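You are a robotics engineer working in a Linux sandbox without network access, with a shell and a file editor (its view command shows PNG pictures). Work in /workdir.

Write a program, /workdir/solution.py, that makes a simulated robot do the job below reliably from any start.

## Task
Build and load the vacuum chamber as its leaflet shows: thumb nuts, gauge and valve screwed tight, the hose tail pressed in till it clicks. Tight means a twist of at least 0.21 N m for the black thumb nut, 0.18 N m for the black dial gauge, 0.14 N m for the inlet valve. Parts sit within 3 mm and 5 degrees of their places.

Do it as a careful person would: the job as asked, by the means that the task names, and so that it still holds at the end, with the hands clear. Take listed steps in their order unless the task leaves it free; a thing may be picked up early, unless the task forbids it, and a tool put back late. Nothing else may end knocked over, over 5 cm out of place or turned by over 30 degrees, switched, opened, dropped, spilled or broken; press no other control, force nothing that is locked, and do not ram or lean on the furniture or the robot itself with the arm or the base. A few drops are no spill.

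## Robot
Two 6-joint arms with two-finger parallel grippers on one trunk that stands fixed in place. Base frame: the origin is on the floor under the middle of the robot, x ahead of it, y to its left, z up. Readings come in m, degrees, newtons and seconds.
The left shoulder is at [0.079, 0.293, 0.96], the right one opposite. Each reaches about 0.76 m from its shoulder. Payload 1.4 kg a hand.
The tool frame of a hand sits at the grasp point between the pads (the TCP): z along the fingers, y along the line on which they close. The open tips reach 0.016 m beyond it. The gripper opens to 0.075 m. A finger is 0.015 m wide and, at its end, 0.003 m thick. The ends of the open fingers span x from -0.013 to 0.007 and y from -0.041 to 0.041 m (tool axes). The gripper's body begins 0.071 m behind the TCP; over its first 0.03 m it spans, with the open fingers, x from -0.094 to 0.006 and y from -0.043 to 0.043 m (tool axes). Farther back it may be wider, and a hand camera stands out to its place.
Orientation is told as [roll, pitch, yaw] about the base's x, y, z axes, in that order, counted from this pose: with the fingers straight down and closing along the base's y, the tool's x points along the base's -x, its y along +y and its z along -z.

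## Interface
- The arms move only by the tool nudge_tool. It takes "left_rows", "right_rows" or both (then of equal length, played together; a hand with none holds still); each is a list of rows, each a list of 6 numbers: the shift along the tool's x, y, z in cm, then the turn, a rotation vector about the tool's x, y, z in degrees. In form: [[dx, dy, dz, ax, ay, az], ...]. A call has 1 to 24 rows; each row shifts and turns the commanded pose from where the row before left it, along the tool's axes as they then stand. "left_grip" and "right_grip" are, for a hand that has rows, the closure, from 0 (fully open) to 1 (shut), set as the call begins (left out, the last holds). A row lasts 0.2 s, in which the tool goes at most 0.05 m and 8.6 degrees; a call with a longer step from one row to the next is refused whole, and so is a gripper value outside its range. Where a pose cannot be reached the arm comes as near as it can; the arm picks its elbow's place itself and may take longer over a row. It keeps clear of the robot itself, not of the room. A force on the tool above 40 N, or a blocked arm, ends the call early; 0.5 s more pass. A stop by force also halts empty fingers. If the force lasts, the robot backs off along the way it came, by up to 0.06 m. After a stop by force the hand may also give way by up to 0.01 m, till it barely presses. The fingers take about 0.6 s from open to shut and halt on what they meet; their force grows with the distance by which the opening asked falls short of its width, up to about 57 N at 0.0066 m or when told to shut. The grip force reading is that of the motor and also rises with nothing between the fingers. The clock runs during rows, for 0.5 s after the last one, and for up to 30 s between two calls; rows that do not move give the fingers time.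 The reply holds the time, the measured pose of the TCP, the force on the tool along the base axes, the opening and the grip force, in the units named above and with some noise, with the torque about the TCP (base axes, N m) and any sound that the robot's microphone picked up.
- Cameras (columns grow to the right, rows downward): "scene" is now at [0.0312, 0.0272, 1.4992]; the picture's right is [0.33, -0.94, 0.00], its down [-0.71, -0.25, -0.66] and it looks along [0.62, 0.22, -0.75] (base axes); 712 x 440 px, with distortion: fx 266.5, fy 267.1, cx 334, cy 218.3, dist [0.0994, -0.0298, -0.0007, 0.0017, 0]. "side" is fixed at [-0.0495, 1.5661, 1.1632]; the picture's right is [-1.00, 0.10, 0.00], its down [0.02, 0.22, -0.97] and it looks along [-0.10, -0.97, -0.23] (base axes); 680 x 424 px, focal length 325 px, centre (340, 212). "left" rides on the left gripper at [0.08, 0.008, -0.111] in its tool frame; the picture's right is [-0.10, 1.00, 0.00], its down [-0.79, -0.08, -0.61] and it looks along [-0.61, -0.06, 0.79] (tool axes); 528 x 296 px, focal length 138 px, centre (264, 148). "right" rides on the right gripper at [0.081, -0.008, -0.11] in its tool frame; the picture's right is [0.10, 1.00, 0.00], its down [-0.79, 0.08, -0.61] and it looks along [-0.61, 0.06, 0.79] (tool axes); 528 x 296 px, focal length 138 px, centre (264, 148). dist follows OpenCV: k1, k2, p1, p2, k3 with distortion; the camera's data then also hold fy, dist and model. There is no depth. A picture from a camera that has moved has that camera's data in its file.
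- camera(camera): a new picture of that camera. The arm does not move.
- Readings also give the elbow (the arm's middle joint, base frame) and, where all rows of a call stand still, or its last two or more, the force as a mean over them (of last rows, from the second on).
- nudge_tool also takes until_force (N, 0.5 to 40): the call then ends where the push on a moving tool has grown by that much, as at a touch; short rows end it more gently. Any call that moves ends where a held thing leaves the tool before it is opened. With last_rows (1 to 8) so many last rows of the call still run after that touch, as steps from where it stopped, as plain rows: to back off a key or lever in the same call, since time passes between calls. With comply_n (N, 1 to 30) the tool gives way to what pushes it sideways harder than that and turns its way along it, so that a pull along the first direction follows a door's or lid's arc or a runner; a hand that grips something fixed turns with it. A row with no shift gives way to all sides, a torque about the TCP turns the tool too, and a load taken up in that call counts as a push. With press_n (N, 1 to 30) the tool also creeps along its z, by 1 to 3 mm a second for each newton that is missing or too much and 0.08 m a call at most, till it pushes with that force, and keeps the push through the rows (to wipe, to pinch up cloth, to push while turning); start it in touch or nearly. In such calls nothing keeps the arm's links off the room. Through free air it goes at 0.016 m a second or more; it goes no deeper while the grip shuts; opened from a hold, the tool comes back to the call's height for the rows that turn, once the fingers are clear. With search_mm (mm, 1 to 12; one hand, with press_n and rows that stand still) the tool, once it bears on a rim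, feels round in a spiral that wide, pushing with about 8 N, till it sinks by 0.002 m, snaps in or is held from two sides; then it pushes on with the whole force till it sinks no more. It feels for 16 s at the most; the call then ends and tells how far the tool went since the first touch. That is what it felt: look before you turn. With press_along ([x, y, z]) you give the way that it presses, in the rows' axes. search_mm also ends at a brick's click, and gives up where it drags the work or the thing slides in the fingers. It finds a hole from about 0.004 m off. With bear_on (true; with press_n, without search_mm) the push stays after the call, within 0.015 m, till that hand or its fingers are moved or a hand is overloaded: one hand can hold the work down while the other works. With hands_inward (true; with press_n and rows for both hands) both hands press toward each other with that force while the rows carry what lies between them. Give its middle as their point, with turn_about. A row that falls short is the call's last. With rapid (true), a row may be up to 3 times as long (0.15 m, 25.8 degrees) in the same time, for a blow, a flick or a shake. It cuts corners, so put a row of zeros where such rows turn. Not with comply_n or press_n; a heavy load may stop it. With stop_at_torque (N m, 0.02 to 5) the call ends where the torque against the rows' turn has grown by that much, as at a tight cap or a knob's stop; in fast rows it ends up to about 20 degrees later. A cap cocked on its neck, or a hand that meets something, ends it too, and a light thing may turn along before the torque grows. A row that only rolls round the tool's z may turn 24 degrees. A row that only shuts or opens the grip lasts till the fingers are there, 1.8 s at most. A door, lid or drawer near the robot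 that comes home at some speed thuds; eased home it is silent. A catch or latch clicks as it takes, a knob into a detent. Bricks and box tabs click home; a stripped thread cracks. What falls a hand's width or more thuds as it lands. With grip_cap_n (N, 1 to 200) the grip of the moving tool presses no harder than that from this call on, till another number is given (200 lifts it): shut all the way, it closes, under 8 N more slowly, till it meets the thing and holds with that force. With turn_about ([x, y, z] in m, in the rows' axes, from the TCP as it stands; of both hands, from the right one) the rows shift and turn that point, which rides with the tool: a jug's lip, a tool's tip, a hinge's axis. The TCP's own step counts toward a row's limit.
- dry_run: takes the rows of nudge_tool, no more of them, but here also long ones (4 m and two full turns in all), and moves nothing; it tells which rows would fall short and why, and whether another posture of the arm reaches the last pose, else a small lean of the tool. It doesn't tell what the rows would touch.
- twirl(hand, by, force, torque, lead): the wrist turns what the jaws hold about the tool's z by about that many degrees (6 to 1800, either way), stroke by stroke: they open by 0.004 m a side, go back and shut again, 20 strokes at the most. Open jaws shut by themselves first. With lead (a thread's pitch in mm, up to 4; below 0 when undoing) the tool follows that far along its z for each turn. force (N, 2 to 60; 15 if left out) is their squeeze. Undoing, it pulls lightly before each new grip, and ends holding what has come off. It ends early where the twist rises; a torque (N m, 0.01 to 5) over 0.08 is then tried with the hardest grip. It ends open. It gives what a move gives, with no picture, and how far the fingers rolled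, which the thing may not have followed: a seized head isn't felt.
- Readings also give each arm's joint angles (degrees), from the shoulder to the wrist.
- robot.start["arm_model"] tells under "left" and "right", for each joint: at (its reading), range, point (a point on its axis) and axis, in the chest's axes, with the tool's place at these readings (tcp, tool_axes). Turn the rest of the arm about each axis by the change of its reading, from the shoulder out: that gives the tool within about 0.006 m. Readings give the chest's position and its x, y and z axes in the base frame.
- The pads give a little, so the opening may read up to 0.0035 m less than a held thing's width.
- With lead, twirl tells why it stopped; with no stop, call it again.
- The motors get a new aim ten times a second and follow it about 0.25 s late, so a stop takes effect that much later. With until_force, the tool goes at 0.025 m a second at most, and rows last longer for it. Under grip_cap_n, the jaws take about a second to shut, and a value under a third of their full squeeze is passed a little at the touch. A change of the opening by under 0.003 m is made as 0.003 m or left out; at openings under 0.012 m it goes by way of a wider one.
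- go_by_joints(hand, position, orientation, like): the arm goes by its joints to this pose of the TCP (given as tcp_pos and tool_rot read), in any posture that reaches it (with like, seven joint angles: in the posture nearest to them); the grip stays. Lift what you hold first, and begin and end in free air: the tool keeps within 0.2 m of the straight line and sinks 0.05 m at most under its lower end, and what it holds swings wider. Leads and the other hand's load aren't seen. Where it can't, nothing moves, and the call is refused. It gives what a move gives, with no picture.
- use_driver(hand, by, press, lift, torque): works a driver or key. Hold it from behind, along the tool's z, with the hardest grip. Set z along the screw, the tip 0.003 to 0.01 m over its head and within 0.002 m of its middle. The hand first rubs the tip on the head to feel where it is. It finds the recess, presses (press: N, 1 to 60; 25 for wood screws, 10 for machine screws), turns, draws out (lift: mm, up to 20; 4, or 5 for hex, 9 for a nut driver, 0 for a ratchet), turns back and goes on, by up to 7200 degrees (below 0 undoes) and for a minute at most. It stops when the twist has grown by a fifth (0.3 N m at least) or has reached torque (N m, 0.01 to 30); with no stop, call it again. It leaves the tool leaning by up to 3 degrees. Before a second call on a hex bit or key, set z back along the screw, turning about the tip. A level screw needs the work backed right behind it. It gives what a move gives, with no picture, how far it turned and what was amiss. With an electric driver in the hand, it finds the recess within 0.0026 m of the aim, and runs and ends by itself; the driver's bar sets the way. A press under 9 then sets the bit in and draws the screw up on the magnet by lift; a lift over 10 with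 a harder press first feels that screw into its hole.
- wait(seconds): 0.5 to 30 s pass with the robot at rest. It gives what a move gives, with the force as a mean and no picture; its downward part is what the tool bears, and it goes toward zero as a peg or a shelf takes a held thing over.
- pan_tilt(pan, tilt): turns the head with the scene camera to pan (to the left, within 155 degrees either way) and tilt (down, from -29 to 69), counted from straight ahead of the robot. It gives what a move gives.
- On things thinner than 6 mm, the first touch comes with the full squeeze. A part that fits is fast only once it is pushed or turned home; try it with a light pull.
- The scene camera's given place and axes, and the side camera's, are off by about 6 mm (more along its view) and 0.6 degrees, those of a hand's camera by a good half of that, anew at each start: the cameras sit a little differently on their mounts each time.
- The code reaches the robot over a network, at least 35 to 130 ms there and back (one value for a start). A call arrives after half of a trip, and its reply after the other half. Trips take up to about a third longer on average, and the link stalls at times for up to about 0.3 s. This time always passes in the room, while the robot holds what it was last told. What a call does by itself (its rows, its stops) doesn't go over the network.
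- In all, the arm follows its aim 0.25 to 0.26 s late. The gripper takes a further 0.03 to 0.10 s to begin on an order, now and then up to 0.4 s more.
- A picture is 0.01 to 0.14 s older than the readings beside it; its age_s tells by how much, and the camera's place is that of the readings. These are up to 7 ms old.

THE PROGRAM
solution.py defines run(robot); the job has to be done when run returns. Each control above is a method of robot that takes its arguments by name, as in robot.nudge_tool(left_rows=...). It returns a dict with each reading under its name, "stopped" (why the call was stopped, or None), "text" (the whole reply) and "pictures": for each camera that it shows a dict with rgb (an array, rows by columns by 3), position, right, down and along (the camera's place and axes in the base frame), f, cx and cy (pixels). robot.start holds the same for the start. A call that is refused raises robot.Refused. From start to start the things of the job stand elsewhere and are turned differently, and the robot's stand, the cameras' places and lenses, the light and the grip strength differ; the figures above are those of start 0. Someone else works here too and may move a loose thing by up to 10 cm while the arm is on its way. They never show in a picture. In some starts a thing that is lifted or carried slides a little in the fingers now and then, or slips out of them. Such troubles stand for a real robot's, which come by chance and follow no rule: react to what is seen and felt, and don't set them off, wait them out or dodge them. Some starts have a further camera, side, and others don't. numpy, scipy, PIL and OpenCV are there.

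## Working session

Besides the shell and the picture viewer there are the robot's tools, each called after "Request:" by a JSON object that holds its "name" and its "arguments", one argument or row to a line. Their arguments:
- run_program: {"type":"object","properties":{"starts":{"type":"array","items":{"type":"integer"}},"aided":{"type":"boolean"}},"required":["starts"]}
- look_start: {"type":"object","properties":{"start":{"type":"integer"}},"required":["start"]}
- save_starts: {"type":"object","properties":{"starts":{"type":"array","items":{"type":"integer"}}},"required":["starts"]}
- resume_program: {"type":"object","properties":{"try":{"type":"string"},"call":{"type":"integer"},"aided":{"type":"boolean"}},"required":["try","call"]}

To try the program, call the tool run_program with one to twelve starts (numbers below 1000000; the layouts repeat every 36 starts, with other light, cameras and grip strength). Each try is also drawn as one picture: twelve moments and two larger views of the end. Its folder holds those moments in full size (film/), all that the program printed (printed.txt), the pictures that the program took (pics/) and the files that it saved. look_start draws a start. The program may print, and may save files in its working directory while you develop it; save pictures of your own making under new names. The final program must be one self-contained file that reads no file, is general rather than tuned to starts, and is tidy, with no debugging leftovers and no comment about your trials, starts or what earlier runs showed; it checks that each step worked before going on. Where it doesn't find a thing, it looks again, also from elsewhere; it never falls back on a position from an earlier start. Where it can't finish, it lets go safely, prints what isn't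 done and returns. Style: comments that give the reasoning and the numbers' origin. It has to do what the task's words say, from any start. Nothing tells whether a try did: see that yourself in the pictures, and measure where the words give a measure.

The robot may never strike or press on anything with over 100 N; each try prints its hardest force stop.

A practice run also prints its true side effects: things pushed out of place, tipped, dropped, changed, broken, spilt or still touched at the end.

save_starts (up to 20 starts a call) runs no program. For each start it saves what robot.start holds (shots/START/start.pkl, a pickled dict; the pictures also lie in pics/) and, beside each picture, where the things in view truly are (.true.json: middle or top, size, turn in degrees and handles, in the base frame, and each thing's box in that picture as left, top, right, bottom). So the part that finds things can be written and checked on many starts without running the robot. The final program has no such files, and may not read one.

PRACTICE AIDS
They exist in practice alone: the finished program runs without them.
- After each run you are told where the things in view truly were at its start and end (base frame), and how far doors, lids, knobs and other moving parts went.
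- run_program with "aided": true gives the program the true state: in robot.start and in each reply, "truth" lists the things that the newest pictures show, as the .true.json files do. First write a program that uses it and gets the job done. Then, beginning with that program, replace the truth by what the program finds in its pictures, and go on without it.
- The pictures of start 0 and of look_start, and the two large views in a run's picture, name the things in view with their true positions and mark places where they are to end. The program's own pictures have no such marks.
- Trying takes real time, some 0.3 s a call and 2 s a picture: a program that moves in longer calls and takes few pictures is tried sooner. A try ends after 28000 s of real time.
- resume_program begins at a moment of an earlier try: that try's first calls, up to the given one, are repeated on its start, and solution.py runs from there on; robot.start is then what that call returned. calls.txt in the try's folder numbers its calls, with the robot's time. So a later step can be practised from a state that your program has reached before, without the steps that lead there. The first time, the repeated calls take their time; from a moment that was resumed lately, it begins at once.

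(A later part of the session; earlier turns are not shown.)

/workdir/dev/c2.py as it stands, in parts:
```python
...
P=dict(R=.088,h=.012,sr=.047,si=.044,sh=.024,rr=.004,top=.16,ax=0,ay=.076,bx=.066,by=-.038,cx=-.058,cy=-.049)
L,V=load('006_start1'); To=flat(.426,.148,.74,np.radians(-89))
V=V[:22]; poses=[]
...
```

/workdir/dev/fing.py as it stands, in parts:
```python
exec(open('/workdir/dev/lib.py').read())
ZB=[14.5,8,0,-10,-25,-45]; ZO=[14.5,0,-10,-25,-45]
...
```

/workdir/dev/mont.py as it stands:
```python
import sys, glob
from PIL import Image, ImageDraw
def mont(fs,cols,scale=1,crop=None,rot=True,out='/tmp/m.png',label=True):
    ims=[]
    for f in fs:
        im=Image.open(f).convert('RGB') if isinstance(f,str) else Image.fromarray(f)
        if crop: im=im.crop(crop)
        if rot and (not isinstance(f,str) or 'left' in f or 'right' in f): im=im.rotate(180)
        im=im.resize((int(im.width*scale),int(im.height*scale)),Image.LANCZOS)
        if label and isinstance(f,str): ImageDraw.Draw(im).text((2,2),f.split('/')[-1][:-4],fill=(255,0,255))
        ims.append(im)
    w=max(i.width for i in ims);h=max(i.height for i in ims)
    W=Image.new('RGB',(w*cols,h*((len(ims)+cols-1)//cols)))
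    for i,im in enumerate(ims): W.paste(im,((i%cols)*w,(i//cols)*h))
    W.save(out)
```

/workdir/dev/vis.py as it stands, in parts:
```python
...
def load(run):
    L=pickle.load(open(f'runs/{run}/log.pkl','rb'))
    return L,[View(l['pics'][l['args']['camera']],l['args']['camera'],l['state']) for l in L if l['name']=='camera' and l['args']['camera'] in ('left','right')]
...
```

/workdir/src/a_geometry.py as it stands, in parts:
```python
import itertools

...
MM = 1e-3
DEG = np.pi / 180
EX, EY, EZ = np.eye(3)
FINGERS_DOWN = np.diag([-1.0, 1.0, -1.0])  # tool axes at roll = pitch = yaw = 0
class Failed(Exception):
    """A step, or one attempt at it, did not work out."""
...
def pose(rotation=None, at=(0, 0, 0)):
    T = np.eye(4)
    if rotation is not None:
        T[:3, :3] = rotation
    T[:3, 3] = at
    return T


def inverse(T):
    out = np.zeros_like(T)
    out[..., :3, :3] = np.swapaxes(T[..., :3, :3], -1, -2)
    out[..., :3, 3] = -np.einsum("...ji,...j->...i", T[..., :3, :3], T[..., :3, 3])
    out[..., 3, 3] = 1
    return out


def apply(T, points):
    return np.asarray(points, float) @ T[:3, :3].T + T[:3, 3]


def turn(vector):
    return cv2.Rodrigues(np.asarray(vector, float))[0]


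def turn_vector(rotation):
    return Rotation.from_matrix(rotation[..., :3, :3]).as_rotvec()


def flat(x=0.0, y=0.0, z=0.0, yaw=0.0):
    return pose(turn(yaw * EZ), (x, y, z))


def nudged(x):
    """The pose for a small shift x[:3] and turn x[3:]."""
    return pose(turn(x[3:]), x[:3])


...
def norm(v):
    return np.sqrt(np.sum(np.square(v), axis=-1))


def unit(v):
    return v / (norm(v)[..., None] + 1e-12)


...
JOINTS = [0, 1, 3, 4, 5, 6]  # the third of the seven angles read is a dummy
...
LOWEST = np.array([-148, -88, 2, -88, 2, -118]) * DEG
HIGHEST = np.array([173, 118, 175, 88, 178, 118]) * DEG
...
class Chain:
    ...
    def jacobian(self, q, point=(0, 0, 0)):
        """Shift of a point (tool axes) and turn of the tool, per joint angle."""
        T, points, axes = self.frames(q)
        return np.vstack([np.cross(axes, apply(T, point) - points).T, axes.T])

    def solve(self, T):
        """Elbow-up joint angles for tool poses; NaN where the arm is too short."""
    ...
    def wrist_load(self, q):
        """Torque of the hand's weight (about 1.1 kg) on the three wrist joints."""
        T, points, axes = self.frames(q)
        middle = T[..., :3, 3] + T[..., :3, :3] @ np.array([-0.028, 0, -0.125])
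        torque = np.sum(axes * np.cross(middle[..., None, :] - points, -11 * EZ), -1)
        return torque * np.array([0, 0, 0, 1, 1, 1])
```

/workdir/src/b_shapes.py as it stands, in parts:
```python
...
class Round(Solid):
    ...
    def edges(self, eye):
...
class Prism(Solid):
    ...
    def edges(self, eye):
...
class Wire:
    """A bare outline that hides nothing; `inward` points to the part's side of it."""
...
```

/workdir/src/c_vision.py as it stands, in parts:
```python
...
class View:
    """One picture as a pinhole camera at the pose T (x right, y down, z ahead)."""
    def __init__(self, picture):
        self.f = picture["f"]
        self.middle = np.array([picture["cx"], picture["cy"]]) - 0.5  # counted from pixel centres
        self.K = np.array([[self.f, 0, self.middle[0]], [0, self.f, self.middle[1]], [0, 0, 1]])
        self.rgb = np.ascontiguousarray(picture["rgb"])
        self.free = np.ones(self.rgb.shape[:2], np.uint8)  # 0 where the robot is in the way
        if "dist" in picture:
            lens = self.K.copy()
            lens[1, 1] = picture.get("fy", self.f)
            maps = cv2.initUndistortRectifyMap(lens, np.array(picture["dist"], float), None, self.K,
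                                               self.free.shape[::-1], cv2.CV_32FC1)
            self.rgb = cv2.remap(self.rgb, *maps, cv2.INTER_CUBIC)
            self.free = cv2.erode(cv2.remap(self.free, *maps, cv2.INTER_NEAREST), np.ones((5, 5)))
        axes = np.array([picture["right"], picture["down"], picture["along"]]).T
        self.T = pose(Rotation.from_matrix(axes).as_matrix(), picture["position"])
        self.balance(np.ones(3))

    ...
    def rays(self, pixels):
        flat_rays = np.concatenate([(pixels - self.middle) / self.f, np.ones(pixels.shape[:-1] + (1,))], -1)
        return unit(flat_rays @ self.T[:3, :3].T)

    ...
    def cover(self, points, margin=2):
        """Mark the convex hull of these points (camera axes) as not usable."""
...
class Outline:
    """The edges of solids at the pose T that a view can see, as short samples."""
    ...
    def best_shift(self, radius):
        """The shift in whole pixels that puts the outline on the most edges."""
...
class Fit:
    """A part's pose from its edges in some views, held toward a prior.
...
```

View /tmp/m.png

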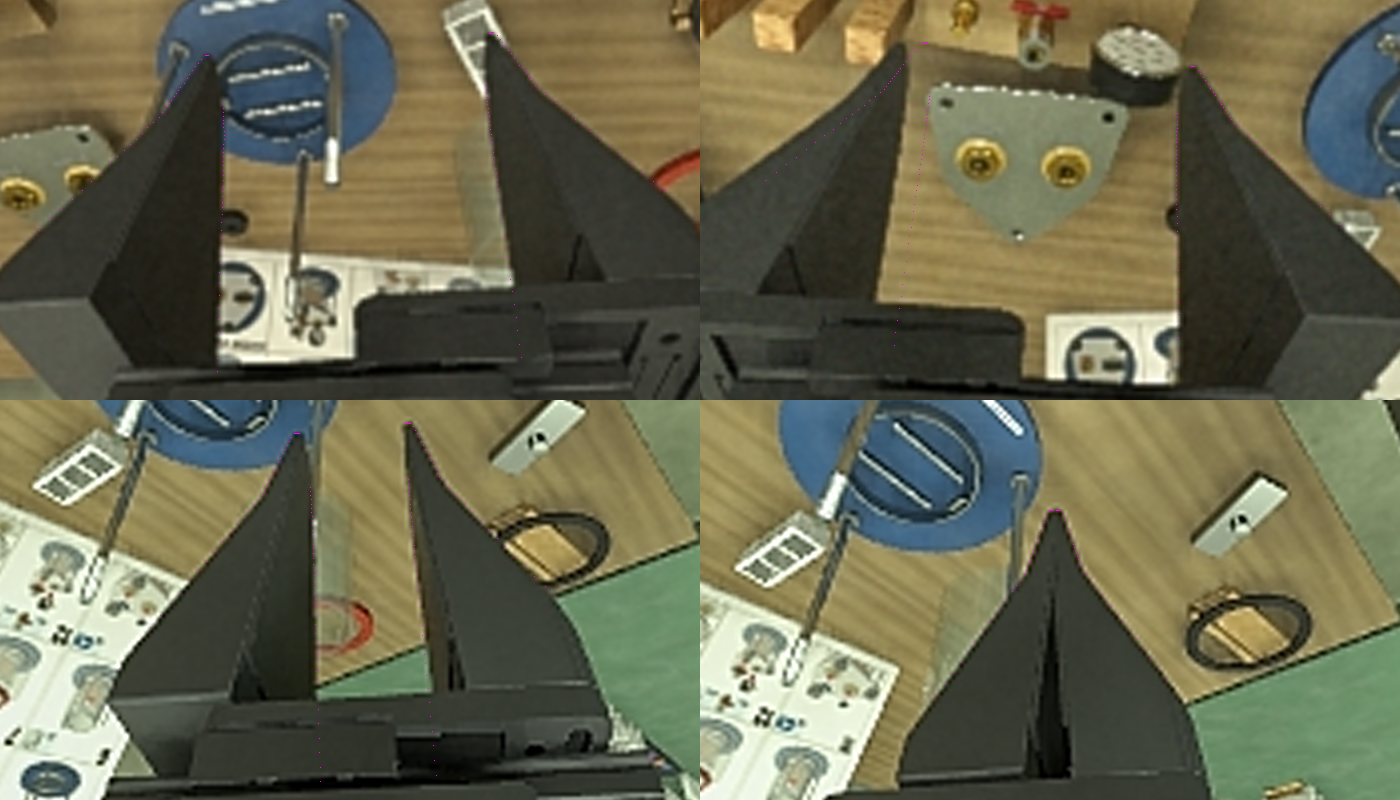

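```bash
cd /workdir; cat > src/d_arm.py <<'EOF'


# ---------------------------------------------------------------------------
# One arm: its true pose, and moves that allow for its soft, sticky joints.
# A joint is a spring with dry friction: it trails its aim by a fixed angle while
# it slides and stands still inside that band. So the rows are worked out in joint
# space, with the aim led by that angle, and end with the aim in the band's middle.
# ---------------------------------------------------------------------------

TRAIL = np.array([0.35, 1.35, 1.10, 1.20, 1.05, 0.75]) * DEG  # aim minus reading, sliding
DRAG = np.array([0.2, 0.2, 0.2, 1.0, 1.0, 1.0])  # viscous lag, in rows
STIFFNESS = np.array([80.0, 80, 80, 5, 5, 5])  # N m / rad
FLEX = np.array([0, 0, 0, 0.35, 0.6, 0.6]) * DEG  # bend past the encoder, per N m
FULL_OPENING = 75 * MM
ROW_SHIFT, ROW_TURN, CALL_ROWS = 0.049, 8.4 * DEG, 24  # just inside the limits of nudge_tool


class Link:
    """The robot's calls, keeping the newest readings."""

    def __init__(self, robot):
        self.robot, self.readings = robot, dict(robot.start)

    def call(self, name, **arguments):
        try:
            reply = getattr(self.robot, name)(**arguments)
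        except self.robot.Refused as refusal:
            raise Failed(f"{name} was refused: {refusal}") from None
        self.readings.update(reply)
        return reply


class Arm:
    def __init__(self, link, side):
        self.link, self.side, self.chain = link, side, Chain(side)
        self.offsets = np.zeros(6)  # true minus read joint angles; see calibrate()
        self.aim = self.read()
        self.mount = inverse(self.chain.tool(self.aim)) @ View(link.readings["pictures"][side]).T
        self.friction = np.column_stack([np.zeros(6), TRAIL])  # per joint: middle and half width of its band
        self.doubt = np.tile(np.diag([0.4 * DEG, 0.15 * DEG]) ** 2, (6, 1, 1))
        self.kick = np.full((6, 2), 1.3) * TRAIL[:, None]  # pulse that just frees a joint, each way
        self.closure = 0.0

    def reading(self, name):
        return np.array(self.link.readings[f"{self.side}_{name}"])

    def read(self):
        """The angles are read to 0.1 degrees and the TCP to 0.1 mm; together they give about 0.03."""
        q = self.reading("joint angles")[JOINTS] * DEG
        T, J = self.chain.tool(q), self.chain.jacobian(q)
        axes = Rotation.from_euler("xyz", self.reading("tool_rot"), degrees=True).as_matrix() @ FINGERS_DOWN
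        miss = np.r_[np.zeros(6), 4 * (self.reading("tcp_pos") - T[:3, 3]), turn_vector(axes @ T[:3, :3].T)]
        return q + np.linalg.lstsq(np.vstack([np.eye(6), 4 * J[:3], J[3:]]), miss, rcond=None)[0]

    def error(self, q):
        return self.offsets + FLEX * self.chain.wrist_load(q)

    @property
    def q(self):
        read = self.read()
        return read + self.error(read)

    @property
    def tool(self):
        return self.chain.tool(self.q)

    @property
    def opening(self):
        return float(self.reading("opening"))

    def room(self, q):
        """The least angle between true joint angles and the ends of their ranges; -1 if unreachable."""
        read = q - self.offsets
        room = np.minimum(read - LOWEST, HIGHEST - read)
        room[..., 2] -= 20 * DEG  # the elbow is straight at 14 degrees, and of no use near there
        return np.nan_to_num(room.min(-1), nan=-1.0)

    def send(self, aims, **options):
        """Play joint aims as rows, split where a step is too long."""
        aims = np.clip(np.vstack([self.aim, aims]), LOWEST + 0.2 * DEG, HIGHEST - 0.2 * DEG)
        aims[0], aims[:, 2] = self.aim, np.maximum(aims[:, 2], 17 * DEG)
        played = [self.aim]
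        for before, after in zip(aims, aims[1:]):
            step = inverse(self.chain.tool(before)) @ self.chain.tool(after)
            count = int(max(norm(step[:3, 3]) / ROW_SHIFT, norm(turn_vector(step)) / ROW_TURN) * 1.03) + 1
            played += list(np.linspace(before, after, count + 1)[1:])
        poses = self.chain.tool(np.array(played))
        steps = inverse(poses[:-1]) @ poses[1:]
        rows = np.column_stack([steps[:, :3, 3] * 100, turn_vector(steps) / DEG]).tolist()
        for first in range(0, len(rows), CALL_ROWS):
            reply = self.link.call("nudge_tool", **{f"{self.side}_rows": rows[first:first + CALL_ROWS],
                                                    f"{self.side}_grip": self.closure}, **options)
            if reply["stopped"]:
                self.lose_aim()
                raise Failed(f"the {self.side} arm was stopped: {reply['stopped']}")
        self.aim = played[-1]

    def lose_aim(self):
        """After a stop the robot aims somewhere near the arm, but doesn't say where."""
        self.aim = self.read() + self.friction[:, 0]
        self.expect_new_load(1.0)

    def expect_new_load(self, degrees=0.5):
        self.doubt[:, 0, 0] += (degrees * DEG) ** 2

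    def follow(self, path, push=None, free=True, hold=2, **options):
        """Run along true joint angles, one a row. `push` is a wrench to end with (tool on work)."""
        start = self.read()
        path = np.vstack([start, path - self.error(np.asarray(path))])
        steps = np.diff(path, axis=0)
        speed = np.vstack([(steps[:-1] + steps[1:]) / 2, 0 * start])
        way = np.zeros_like(path)
        for k in range(len(steps)):
            moving = np.clip(steps[k] / (0.03 * DEG), -1, 1)
            way[k + 1] = np.where(np.abs(moving) < 1, np.clip(way[k] + moving, -1, 1), moving)
        way[0] = way[1]
        middle, half = self.friction.T
        aims = path + middle + half * way + DRAG * np.vstack([0 * start, speed])
        aims = np.vstack([aims] + [aims[-1]] * hold)
        if push is not None:
            aims += np.outer(np.linspace(0, 1, len(aims)), self.chain.jacobian(path[-1]).T @ push / STIFFNESS)
        elif free:
            aims = np.vstack([aims, path[-1] + middle])
        self.send(aims, **options)
        if free and push is None:
            slid = np.sum(steps[-4:] * way[-1], 0) > 0.6 * DEG
            self.learn(path[-1] - self.read(), way[-1], slid)

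    def learn(self, short, way, slid):
        """Kalman update of each joint's band from how far it fell short; the band drifts with posture."""
        self.doubt[:, 0, 0] += (0.1 * DEG) ** 2
        for j in np.flatnonzero(slid):
            h = np.array([1, way[j]])
            gain = self.doubt[j] @ h / (h @ self.doubt[j] @ h + (0.15 * DEG) ** 2)
            self.friction[j] += gain * np.clip(short[j], -2 * DEG, 2 * DEG)
            self.doubt[j] -= np.outer(gain, h @ self.doubt[j])

    def timed(self, path, pace):
        """Rows along a joint path with a soft start and stop; `pace` is metres per row."""
        poses = self.chain.tool(path)
        steps = inverse(poses[:-1]) @ poses[1:]
        length = np.r_[0, np.cumsum(np.maximum(norm(steps[:, :3, 3]), 0.3 * norm(turn_vector(steps))) + 1e-9)]
        count = int(length[-1] / pace) + 2
        speed = np.minimum(np.minimum(np.arange(count) + 1, count - np.arange(count)), 3.0)
        at = np.cumsum(speed) / speed.sum() * length[-1]
        return np.column_stack([np.interp(at, length, joint) for joint in path.T])

    def line(self, goal, start=None, count=12):
        """Joint angles along the straight way of the tool to a pose."""
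        start = self.tool if start is None else start
        share = np.linspace(0, 1, count)[:, None]
        poses = np.tile(np.eye(4), (count, 1, 1))
        poses[:, :3, 3] = start[:3, 3] + share * (goal[:3, 3] - start[:3, 3])
        poses[:, :3, :3] = start[:3, :3] @ Rotation.from_rotvec(share * turn_vector(inverse(start) @ goal)).as_matrix()
        return self.chain.solve(poses)

    def move(self, goal, pace=0.008, **options):
        path = self.line(goal)
        if np.isnan(path).any() or self.room(path[-1]) < -0.5 * DEG:
            raise Failed(f"out of the {self.side} arm's reach")
        self.follow(self.timed(path, pace), **options)

    def rest(self, rows=1):
        """Put the aim in the middle of the bands where the arm stands: it then presses on nothing."""
        self.send([self.read() + self.friction[:, 0]] * rows)

    def grip(self, opening, rows=4, **options):
        self.closure = float(np.clip(1 - opening / FULL_OPENING, 0, 1))
        self.send([self.aim] * rows, **options)

    def trim(self, point, goal, within=0.3 * MM, tries=10):
        """Bring a point of the tool over `goal`, to a fraction of a millimetre.

        The big joints jump by millimetres when they break free. Two wrist joints, given
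        one-row pulses, step by about 0.45 of what the pulse has over their breakaway.
        """
        for _ in range(tries):
            before = self.read()
            miss = (goal - apply(self.tool, point))[:2]
            if norm(miss) < within:
                return True
            J = self.chain.jacobian(self.q, point)[:2]
            joints = max(([3, 4], [3, 0], [2, 4]), key=lambda pair: abs(np.linalg.det(J[:, pair])) * (
                3 if pair == [3, 4] else 1))
            want, pulse = np.zeros(6), np.zeros(6)
            want[joints] = np.linalg.solve(J[:, joints], miss)
            joints = [j for j in joints if norm(J[:, j] * want[j]) > 0.6 * within]
            for j in joints:
                pulse[j] = np.sign(want[j]) * (self.kick[j, int(want[j] > 0)] + 2.0 * min(abs(want[j]), DEG))
            middle = before + self.friction[:, 0]
            self.send([middle + pulse, middle + np.clip(want, -0.5 * DEG, 0.5 * DEG)])
            moved = self.read() - before
            for j in joints:
                short = min(abs(want[j]), DEG) - moved[j] * np.sign(want[j])
                stuck = abs(moved[j]) < 0.06 * DEG
                self.kick[j, int(want[j] > 0)] += np.clip(1.2 * short + 0.1 * DEG * stuck, -0.5 * DEG, 0.5 * DEG)
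            self.kick = np.clip(self.kick, 0.3 * TRAIL[:, None], 2.5 * TRAIL[:, None])
        return False

    def look(self):
        view = View(self.link.call("camera", camera=self.side)["pictures"][self.side])
        view.arm, view.read, view.opening = self, self.read(), self.opening
        self.locate(view)
        for hull in hand_hulls(view.opening):
            view.cover(apply(inverse(self.mount), hull))
        return view

    def locate(self, view):
        view.tool = self.chain.tool(view.read + self.error(view.read))
        view.T = view.tool @ self.mount


# The finger in the tool's axes (mm), measured with both hands' cameras: at each z the
# x of its back edge and its thickness. Its front face is at x = 6, its pad is flat.
FINGER = np.array([(14.5, -9.8, 1.9), (8, -15.8, 3.1), (0, -21.6, 4.6), (-10, -28.1, 6.2),
                   (-25, -37.2, 12.4), (-45, -50.9, 20.8), (-71, -94, 24)])
FINGER_FRONT, FINGER_END = 6.0, 15.4
DARK = (-1, 0, 0)


def finger_outline(opening):
    wires, pad = [], opening / MM / 2
    for side in (1, -1):
        if pad > 10:
            wires.append(Wire([(x, side * pad, z) for z, x, _ in FINGER[:6]], (0, side, 0), DARK))
        wires.append(Wire([(FINGER_FRONT, side * (pad + t), z) for z, _, t in FINGER[:6]], (0, -side, 0), DARK))
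        wires.append(Wire([(FINGER_FRONT, side * (pad + y), FINGER_END) for y in (0.3, 1.5)], -EZ, DARK))
    return wires


def hand_hulls(opening):
    """Convex pieces of the hand that stand in its own camera's picture."""
    pad = opening / MM / 2
    hulls = [list(itertools.product((-94, 8), (-46, 46), (-71, -100))),
             list(itertools.product((-80, 20), (-36, 36), (-85, -135)))]
    for side, first in itertools.product((1, -1), range(len(FINGER) - 1)):
        hulls.append([(x, side * (pad + y), z + (z > 10)) for z, back, thick in FINGER[first:first + 2]
                      for x, y in ((back, 0), (FINGER_FRONT, 0), (FINGER_FRONT, thick))])
    return [np.array(hull, float) * MM for hull in hulls]
EOF
cat > src/e_calibration.py <<'EOF'


# ---------------------------------------------------------------------------
# Calibration. The hands lie degrees off their readings because each joint's zero is
# off; that, and how each camera sits, is found from features that several pictures share.
# ---------------------------------------------------------------------------

def features(view):
    """SIFT on the picture as it would look straight down, and square to the leaflets."""
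    grey, sift = cv2.cvtColor(view.rgb, cv2.COLOR_RGB2GRAY), cv2.SIFT_create(1200, contrastThreshold=0.02)
    focal = max(260.0, 1.3 * view.f)
    places, marks = [np.zeros((0, 2))], [np.zeros((0, 128), np.float32)]
    for ahead in (-EZ, unit(np.array([0.84, 0, -0.53]))):
        H = (np.array([[focal, 0, 450], [0, focal, 450], [0, 0, 1]])
             @ np.array([-EY, np.cross(ahead, -EY), ahead]) @ view.T[:3, :3] @ np.linalg.inv(view.K))
        image = cv2.warpPerspective(grey, H, (900, 900), flags=cv2.INTER_CUBIC)
        mask = cv2.erode(cv2.warpPerspective(view.free * 255, H, (900, 900)), np.ones((13, 13)))
        keys, found = sift.detectAndCompute(image, mask)
        if keys:
            # OpenCV's SIFT gives places a quarter of a pixel too far.
            back = np.column_stack([np.array([k.pt for k in keys]) - 0.25, np.ones(len(keys))]) @ np.linalg.inv(H).T
            ahead_of_lens = back[:, 2] > 0
            places.append((back[:, :2] / back[:, 2:])[ahead_of_lens])
            marks.append(np.sqrt(found / found.sum(1, keepdims=True))[ahead_of_lens])
    return np.vstack(places), np.vstack(marks)


def shared_features(views):
    found, pairs = [features(view) for view in views], []
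    for (i, (a, marks_a)), (j, (b, marks_b)) in itertools.combinations(enumerate(found), 2):
        if len(a) and len(b) and norm(views[i].T[:3, 3] - views[j].T[:3, 3]) > 0.03:
            alike = marks_a @ marks_b.T
            partner = alike.argmax(1)
            mutual = (alike.argmax(0)[partner] == np.arange(len(a))) & (alike.max(1) > 0.93)
            pairs.append((i, j, a[mutual], b[partner[mutual]]))
    return pairs


def ray_gaps(a, b, pixels_a, pixels_b, limit):
    """Angles by which matched rays miss each other, and their slopes by both cameras' poses."""
    ray_a, ray_b, baseline = a.rays(pixels_a), b.rays(pixels_b), b.T[:3, 3] - a.T[:3, 3]
    cos = np.sum(ray_a * ray_b, 1)
    far_a = (ray_a @ baseline - cos * (ray_b @ baseline)) / (1 - cos ** 2 + 1e-9)
    far_b = (cos * (ray_a @ baseline) - ray_b @ baseline) / (1 - cos ** 2 + 1e-9)
    to_a = (ray_a * far_a[:, None] + ray_b * far_b[:, None] + baseline) / 2
    to_b = to_a - baseline
    scale = 1 / np.hypot(far_a, far_b)
    gap = unit(np.cross(ray_a, ray_b)) @ baseline * scale
    height = a.T[2, 3] + to_a[:, 2]
    good = ((np.abs(gap) < limit) & (np.minimum(far_a, far_b) > 0.06) & (np.maximum(far_a, far_b) < 1.3)
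            & (cos < np.cos(5 * DEG)) & (height > 0.68) & (height < 1.15))
    n = unit(np.cross(to_a, to_b))
    slopes = np.hstack([-n, -np.cross(to_a, n), n, np.cross(to_b, n)]) * scale[:, None]
    return gap[good], slopes[good]


def calibrate(arms, views):
    """Set the arms' offsets and mounts; returns the scene camera's mounting error.

    The unknowns are 6 offsets and 6 mount errors per arm, 6 for the scene camera, and for
    each picture the little that these leave over (play in the gears: 0.5 mm, 0.12 degrees).
    """
    pairs, count = shared_features(views), 30 + 6 * len(views)
    mount_spread = np.repeat([3 * MM, 0.35 * DEG], 3)
    spread = np.concatenate([np.array([1, 1, 1, 2.5, 2.5, 2.5]) * DEG, mount_spread] * 2
                            + [2 * mount_spread] + [np.repeat([0.5 * MM, 0.12 * DEG], 3)] * len(views))
    given_mounts, given_poses, x = [arm.mount for arm in arms], [view.T for view in views], np.zeros(count)

    # The fingertips tell where the camera sits on the hand, which no feature in the room does.
    sightings = []
    for arm in arms:
        own = [copy.copy(view) for view in views if view.arm is arm]
        for view in own:
            view.T = arm.mount
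        wires = finger_outline(FULL_OPENING)
        shift, _ = max((Outline(view, wires, np.eye(4), masked=False).best_shift(9) for view in own),
                       key=lambda found: found[1])
        guess = pose(at=arm.mount[:3, :2] @ shift * 0.12 / own[0].f)
        sightings.append(Fit(own, wires, np.eye(4), (4, 4, 4, 0.4, 0.4, 0.4), reaches=(5, 5, 4, 3, 2, 1.5, 1.5),
                             start=guess, masked=False))

    def place_all(x):
        for k, arm in enumerate(arms):
            arm.offsets, arm.mount = x[12 * k:12 * k + 6], nudged(x[12 * k + 6:12 * k + 12]) @ given_mounts[k]
        for k, view in enumerate(views):
            if view.arm:
                view.arm.locate(view)
            else:
                view.T = given_poses[k] @ nudged(x[24:30])
            rest = x[30 + 6 * k:36 + 6 * k]
            view.T = pose(turn(rest[3:]) @ view.T[:3, :3], view.T[:3, 3] + rest[:3])
        return np.array([view.T for view in views])

    for limit in np.repeat([0.1, 0.04, 0.015, 0.007, 0.004], 3):
        moved = [place_all(x + 1e-6 * e) for e in np.eye(count)[:30]]
        poses = place_all(x)
        by_unknown = np.hstack([np.array([np.hstack([m[:, :3, 3] - poses[:, :3, 3], turn_vector(
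            m[:, :3, :3] @ poses[:, :3, :3].transpose(0, 2, 1))]).ravel() / 1e-6 for m in moved]).T, np.eye(count - 30)])
        H, g, matches = np.zeros((count - 30, count - 30)), np.zeros(count - 30), np.zeros(len(views))
        for i, j, pixels_a, pixels_b in pairs:
            gap, slopes = ray_gaps(views[i], views[j], pixels_a, pixels_b, limit)
            if len(gap) >= 6:
                w = 1 / (1 + (4 * gap / limit) ** 2) ** 2 / max(limit / 2, 0.004) ** 2
                both = np.r_[6 * i:6 * i + 6, 6 * j:6 * j + 6]
                H[np.ix_(both, both)] += slopes.T @ (slopes * w[:, None])
                g[both] -= slopes.T @ (w * gap)
                matches[[i, j]] += len(gap)
        H, g = by_unknown.T @ H @ by_unknown + np.diag(spread ** -2), by_unknown.T @ g - x / spread ** 2
        for k, fit in enumerate(sightings):
            # Tenfold less than the fit claims: its pictures all show the same edges.
            own, seen, weight = slice(12 * k + 6, 12 * k + 12), inverse(fit.T), fit.information / 3
            H[own, own] += weight
            g[own] += weight @ (np.r_[seen[:3, 3], turn_vector(seen)] - x[own])
        x = x + np.linalg.solve(H, g)
    place_all(x)
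    if any(sum(n for n, view in zip(matches, views) if view.arm is arm) < 300 for arm in arms):
        raise Failed("too few shared features to calibrate the arms")
    return nudged(x[24:30])
EOF
sed -i 's/^import itertools/import copy\nimport itertools/' src/a_geometry.py
sed -i 's/        self.balance(np.ones(3))/        self.arm = None\n        self.balance(np.ones(3))/' src/c_vision.py
cat >> dev/lib.py <<'EOF'
class FakeLink:
    def __init__(s,start): s.readings=dict(start); s.pic=None
    def call(s,name,**k): return {'pictures':s.pic}
def replay(run,start=None):
    """arms and views of a logged run"""
    L=pickle.load(open(f'/workdir/runs/{run}/log.pkl','rb'))
    st=L[0]['start'] if 'start' in L[0] else pickle.load(open(f'/workdir/shots/{start}/start.pkl','rb'))
    link=FakeLink(st); arms={h:Arm(link,h) for h in ('left','right')}; V=[]
    for i,l in enumerate(L):
        if l['name']=='camera':
            c=l['args']['camera']; link.readings.update(l['state']); link.pic=l['pics']
            V.append(arms[c].look() if c in arms else View(l['pics'][c])); V[-1].index=i; V[-1].state=l['state']
    return L,arms,V
EOF
cat > dev/c6.py <<'EOF'
exec(open('/workdir/dev/lib.py').read())
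import time
for run,s in (('006_start1',1),('006_start5',5)):
  for sel in (slice(0,None,1),slice(0,None,3),slice(1,None,3)):
    L,arms,V=replay(run,s); V=V[:-1][sel]+V[-1:]; m0={h:a.mount for h,a in arms.items()}; t=time.time()
    sc=calibrate(list(arms.values()),V)
    for h,a in arms.items():
        E=a.mount@inverse(m0[h]); own=[copy.copy(v) for v in V if v.arm is a]
        for v in own: v.T=a.mount
        f=Fit(own,finger_outline(.075),np.eye(4),(4,4,4,.4,.4,.4),masked=False)
        print(run,h,len(V),a.offsets/DEG,E[:3,3]*1000,turn_vector(E)/DEG,'fing',f.T[:3,3]*1000,round(f.match,2))
    print('  scene',sc[:3,3]*1000,turn_vector(sc)/DEG,round(time.time()-t))
    if sel.step==1: pickle.dump(({h:(a.offsets,a.mount) for h,a in arms.items()},[v.T for v in V]),open(f'runs/{run}/cal.pkl','wb'))
EOF
python3 dev/c6.py
```

```text
006_start1 left 45 [ 0.857  0.758  0.134  0.134 -0.591 -1.828] [-2.014  1.982  3.464] [-0.304  0.065  0.276] fing [ 0.098  0.031 -0.25 ] 0.95
006_start1 right 45 [-1.193  0.967  0.181  2.78   0.044  1.292] [-2.899  4.429  0.587] [0.063 0.205 0.142] fing [ 0.077 -0.025 -0.229] 0.94
  scene [ -4.409 -11.678  12.999] [-1.153  0.403  1.126] 29
006_start1 left 16 [ 0.665  0.712 -0.299  0.637 -0.452 -1.596] [-2.079  2.003  3.603] [-0.199 -0.003  0.356] fing [ 0.057  0.034 -0.206] 0.94
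006_start1 right 16 [-1.112  0.821  0.274  2.537  0.198  1.077] [-2.981  4.38   0.825] [0.064 0.204 0.097] fing [ 0.001 -0.119 -0.06 ] 0.92
  scene [ 0.671 -7.019 14.093] [-0.747  0.038  0.75 ] 6
006_start1 left 16 [ 0.517  0.505  0.074  0.382 -0.833 -2.157] [-1.921  1.92   3.3  ] [-0.386  0.191  0.14 ] fing [ 0.136 -0.013 -0.315] 0.94
006_start1 right 16 [-0.893  0.985  0.419  2.429  0.37   1.427] [-2.941  4.383  0.703] [-0.095  0.192 -0.021] fing [ 0.045 -0.002 -0.136] 0.96
  scene [-3.344 -7.061 13.385] [-0.853  0.259  0.86 ] 6
006_start5 left 45 [ 0.393  0.526  0.368 -0.649 -1.177  0.086] [-1.995 -5.328  4.592] [0.138 0.433 0.174] fing [ 0.131 -0.025 -0.311] 0.96
006_start5 right 45 [-0.437  0.373  0.509  1.348  1.722  0.625] [-2.294  1.784  2.144] [-0.096  0.098  0.178] fing [ 0.101 -0.069 -0.298] 0.95
  scene [-0.729 -6.48  11.952] [-0.565  0.171  0.459] 24
006_start5 left 16 [ 0.431  0.056 -0.014 -0.035 -1.127 -0.167] [-2.144 -5.337  4.895] [0.135 0.324 0.168] fing [ 0.024 -0.058 -0.061] 0.96
006_start5 right 16 [-0.286  0.269 -0.157  1.765  2.186  0.915] [-2.3    1.736  2.21 ] [-0.131  0.295  0.091] fing [ 0.107 -0.107 -0.261] 0.93
  scene [-1.233 -4.26  10.432] [-0.169  0.193  0.595] 7
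006_start5 left 16 [-0.061 -0.121  0.697 -0.358 -0.835 -0.   ] [-2.01  -5.319  4.65 ] [0.16  0.425 0.197] fing [ 0.091 -0.026 -0.23 ] 0.94
006_start5 right 16 [0.028 0.65  0.121 1.14  1.711 0.701] [-2.425  1.767  2.346] [-0.21  -0.029  0.074] fing [-0.004 -0.07  -0.075] 0.95
  scene [-0.582 -4.544 12.417] [-0.323 -0.238  0.125] 6
```

```bash
cd /workdir; ls; ls src dev runs; wc -l src/*; cat src/a_geometry.py
```

```text
dev
pics
runs
shots
solution.py
src
start0
dev:
ba.py
base0.py
base1.py
c1.py
c2.py
c3.py
c4.py
c5.py
c6.py
fing.py
kin0.py
lib.py
mont.py
tri.py
vis.py

runs:
002_start1
003_start1
004_start1
005_start1
006_start1
006_start5
007_start1
008_start1
009_start1

src:
a_geometry.py
b_shapes.py
c_vision.py
d_arm.py
e_calibration.py
  169 src/a_geometry.py
  146 src/b_shapes.py
  195 src/c_vision.py
  239 src/d_arm.py
  118 src/e_calibration.py
  867 total
import copy
import itertools

import cv2
import numpy as np
from scipy.spatial import cKDTree
from scipy.spatial.transform import Rotation

MM = 1e-3
DEG = np.pi / 180
EX, EY, EZ = np.eye(3)
FINGERS_DOWN = np.diag([-1.0, 1.0, -1.0])  # tool axes at roll = pitch = yaw = 0


class Failed(Exception):
    """A step, or one attempt at it, did not work out."""


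# ---------------------------------------------------------------------------
# Poses: 4 x 4 matrices, in metres and radians; most helpers also take stacks.
# ---------------------------------------------------------------------------

def pose(rotation=None, at=(0, 0, 0)):
    T = np.eye(4)
    if rotation is not None:
        T[:3, :3] = rotation
    T[:3, 3] = at
    return T


def inverse(T):
    out = np.zeros_like(T)
    out[..., :3, :3] = np.swapaxes(T[..., :3, :3], -1, -2)
    out[..., :3, 3] = -np.einsum("...ji,...j->...i", T[..., :3, :3], T[..., :3, 3])
    out[..., 3, 3] = 1
    return out


def apply(T, points):
    return np.asarray(points, float) @ T[:3, :3].T + T[:3, 3]


def turn(vector):
    return cv2.Rodrigues(np.asarray(vector, float))[0]


def turn_vector(rotation):
    return Rotation.from_matrix(rotation[..., :3, :3]).as_rotvec()


def flat(x=0.0, y=0.0, z=0.0, yaw=0.0):
    return pose(turn(yaw * EZ), (x, y, z))


def nudged(x):
    """The pose for a small shift x[:3] and turn x[3:]."""
    return pose(turn(x[3:]), x[:3])


def shifted(T, by):
    return pose(T[:3, :3], T[:3, 3] + by)


def yaw_of(T):
    return np.arctan2(T[1, 0] - T[0, 1], T[0, 0] + T[1, 1])


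def tilt_of(T):
    return np.arccos(np.clip(T[2, 2], -1, 1))


def wrapped(angle, period=2 * np.pi):
    return (angle + period / 2) % period - period / 2


def norm(v):
    return np.sqrt(np.sum(np.square(v), axis=-1))


def unit(v):
    return v / (norm(v)[..., None] + 1e-12)


def hand_axes(heading, lean=0.0, roll=0.0):
    """Fingers down, rolled about themselves, then leaned out toward `heading`."""
    return turn(heading * EZ) @ turn(-lean * EY) @ turn(roll * EZ) @ FINGERS_DOWN


# ---------------------------------------------------------------------------
# Kinematics. The lengths are those of robot.start["arm_model"], turned to the
# posture with the upper arm upright, the forearm level and the fingers down.
# ---------------------------------------------------------------------------

JOINTS = [0, 1, 3, 4, 5, 6]  # the third of the seven angles read is a dummy
SQUARE = np.array([0, 0, 90, 90, 90, 0]) * DEG
LOWEST = np.array([-148, -88, 2, -88, 2, -118]) * DEG
HIGHEST = np.array([173, 118, 175, 88, 178, 118]) * DEG
SHOULDER = np.array([0.020, 0, 0])
UPPER_ARM = np.array([0, 0, 0.264])
FOREARM = np.array([0.245, 0, 0.060])
WRIST_DROP = np.array([0, 0, -0.074])
WRIST_TO_TCP = np.array([0.044, 0, 0.1663])  # tool axes


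def about(axis, angle):
    """Stack of rotations about base axis 0, 1 or 2."""
    R = np.zeros(np.shape(angle) + (3, 3))
    i, j = (axis + 1) % 3, (axis + 2) % 3
    R[..., axis, axis] = 1
    R[..., i, i] = R[..., j, j] = np.cos(angle)
    R[..., j, i] = np.sin(angle)
    R[..., i, j] = -R[..., j, i]
    return R


class Chain:
    def __init__(self, side):
        self.sign = 1 if side == "left" else -1
        self.root = np.array([0.06, 0.3 * self.sign, 0.96])

    def frames(self, q):
        """Tool pose, and a point on each joint's axis with its direction."""
        d, s = np.moveaxis(np.asarray(q) - SQUARE, -1, 0), self.sign
        r1 = about(2, -s * d[0])
        r2, r3, r4 = (r1 @ about(1, d[1:k].sum(0)) for k in (2, 3, 4))
        r5 = r4 @ about(0, s * d[4])
        tool = r5 @ about(2, s * d[5]) @ FINGERS_DOWN
        shoulder = self.root + r1 @ SHOULDER
        elbow = shoulder + r2 @ UPPER_ARM
        knuckle = elbow + r3 @ FOREARM
        wrist = knuckle + r4 @ WRIST_DROP
        T = np.zeros(d.shape[1:] + (4, 4))
        T[..., :3, :3], T[..., :3, 3], T[..., 3, 3] = tool, wrist + tool @ WRIST_TO_TCP, 1
        points = np.stack([self.root + 0 * wrist, shoulder, elbow, knuckle, wrist, wrist], -2)
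        axes = np.stack([-s * r1[..., 2], r1[..., 1], r1[..., 1], r1[..., 1],
                         s * r4[..., 0], s * r5[..., 2]], -2)
        return T, points, axes

    def tool(self, q):
        return self.frames(q)[0]

    def jacobian(self, q, point=(0, 0, 0)):
        """Shift of a point (tool axes) and turn of the tool, per joint angle."""
        T, points, axes = self.frames(q)
        return np.vstack([np.cross(axes, apply(T, point) - points).T, axes.T])

    def solve(self, T):
        """Elbow-up joint angles for tool poses; NaN where the arm is too short."""
        s = self.sign
        wrist = T[..., :3, 3] - T[..., :3, :3] @ WRIST_TO_TCP - self.root
        heading = np.arctan2(wrist[..., 1], wrist[..., 0])
        M = about(2, -heading) @ T[..., :3, :3] @ FINGERS_DOWN
        pitch = np.arctan2(M[..., 0, 2], M[..., 2, 2])
        out = norm(wrist[..., :2]) - SHOULDER[0] - WRIST_DROP[2] * np.sin(pitch)
        up = wrist[..., 2] - WRIST_DROP[2] * np.cos(pitch)
        a, b, c = UPPER_ARM[2], norm(FOREARM), np.hypot(out, up)
        with np.errstate(invalid="ignore"):
            q2 = np.arctan2(out, up) - np.arccos((a * a + c * c - b * b) / (2 * a * c))
            q3 = np.arccos((c * c - a * a - b * b) / (2 * a * b)) - np.arctan2(FOREARM[0], FOREARM[2])
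        return SQUARE + np.stack([-s * heading, q2, q3, pitch - q2 - q3,
                                  -s * np.arcsin(np.clip(M[..., 1, 2], -1, 1)),
                                  s * np.arctan2(M[..., 1, 0], M[..., 1, 1])], -1)

    def wrist_load(self, q):
        """Torque of the hand's weight (about 1.1 kg) on the three wrist joints."""
        T, points, axes = self.frames(q)
        middle = T[..., :3, 3] + T[..., :3, :3] @ np.array([-0.028, 0, -0.125])
        torque = np.sum(axes * np.cross(middle[..., None, :] - points, -11 * EZ), -1)
        return torque * np.array([0, 0, 0, 1, 1, 1])
```

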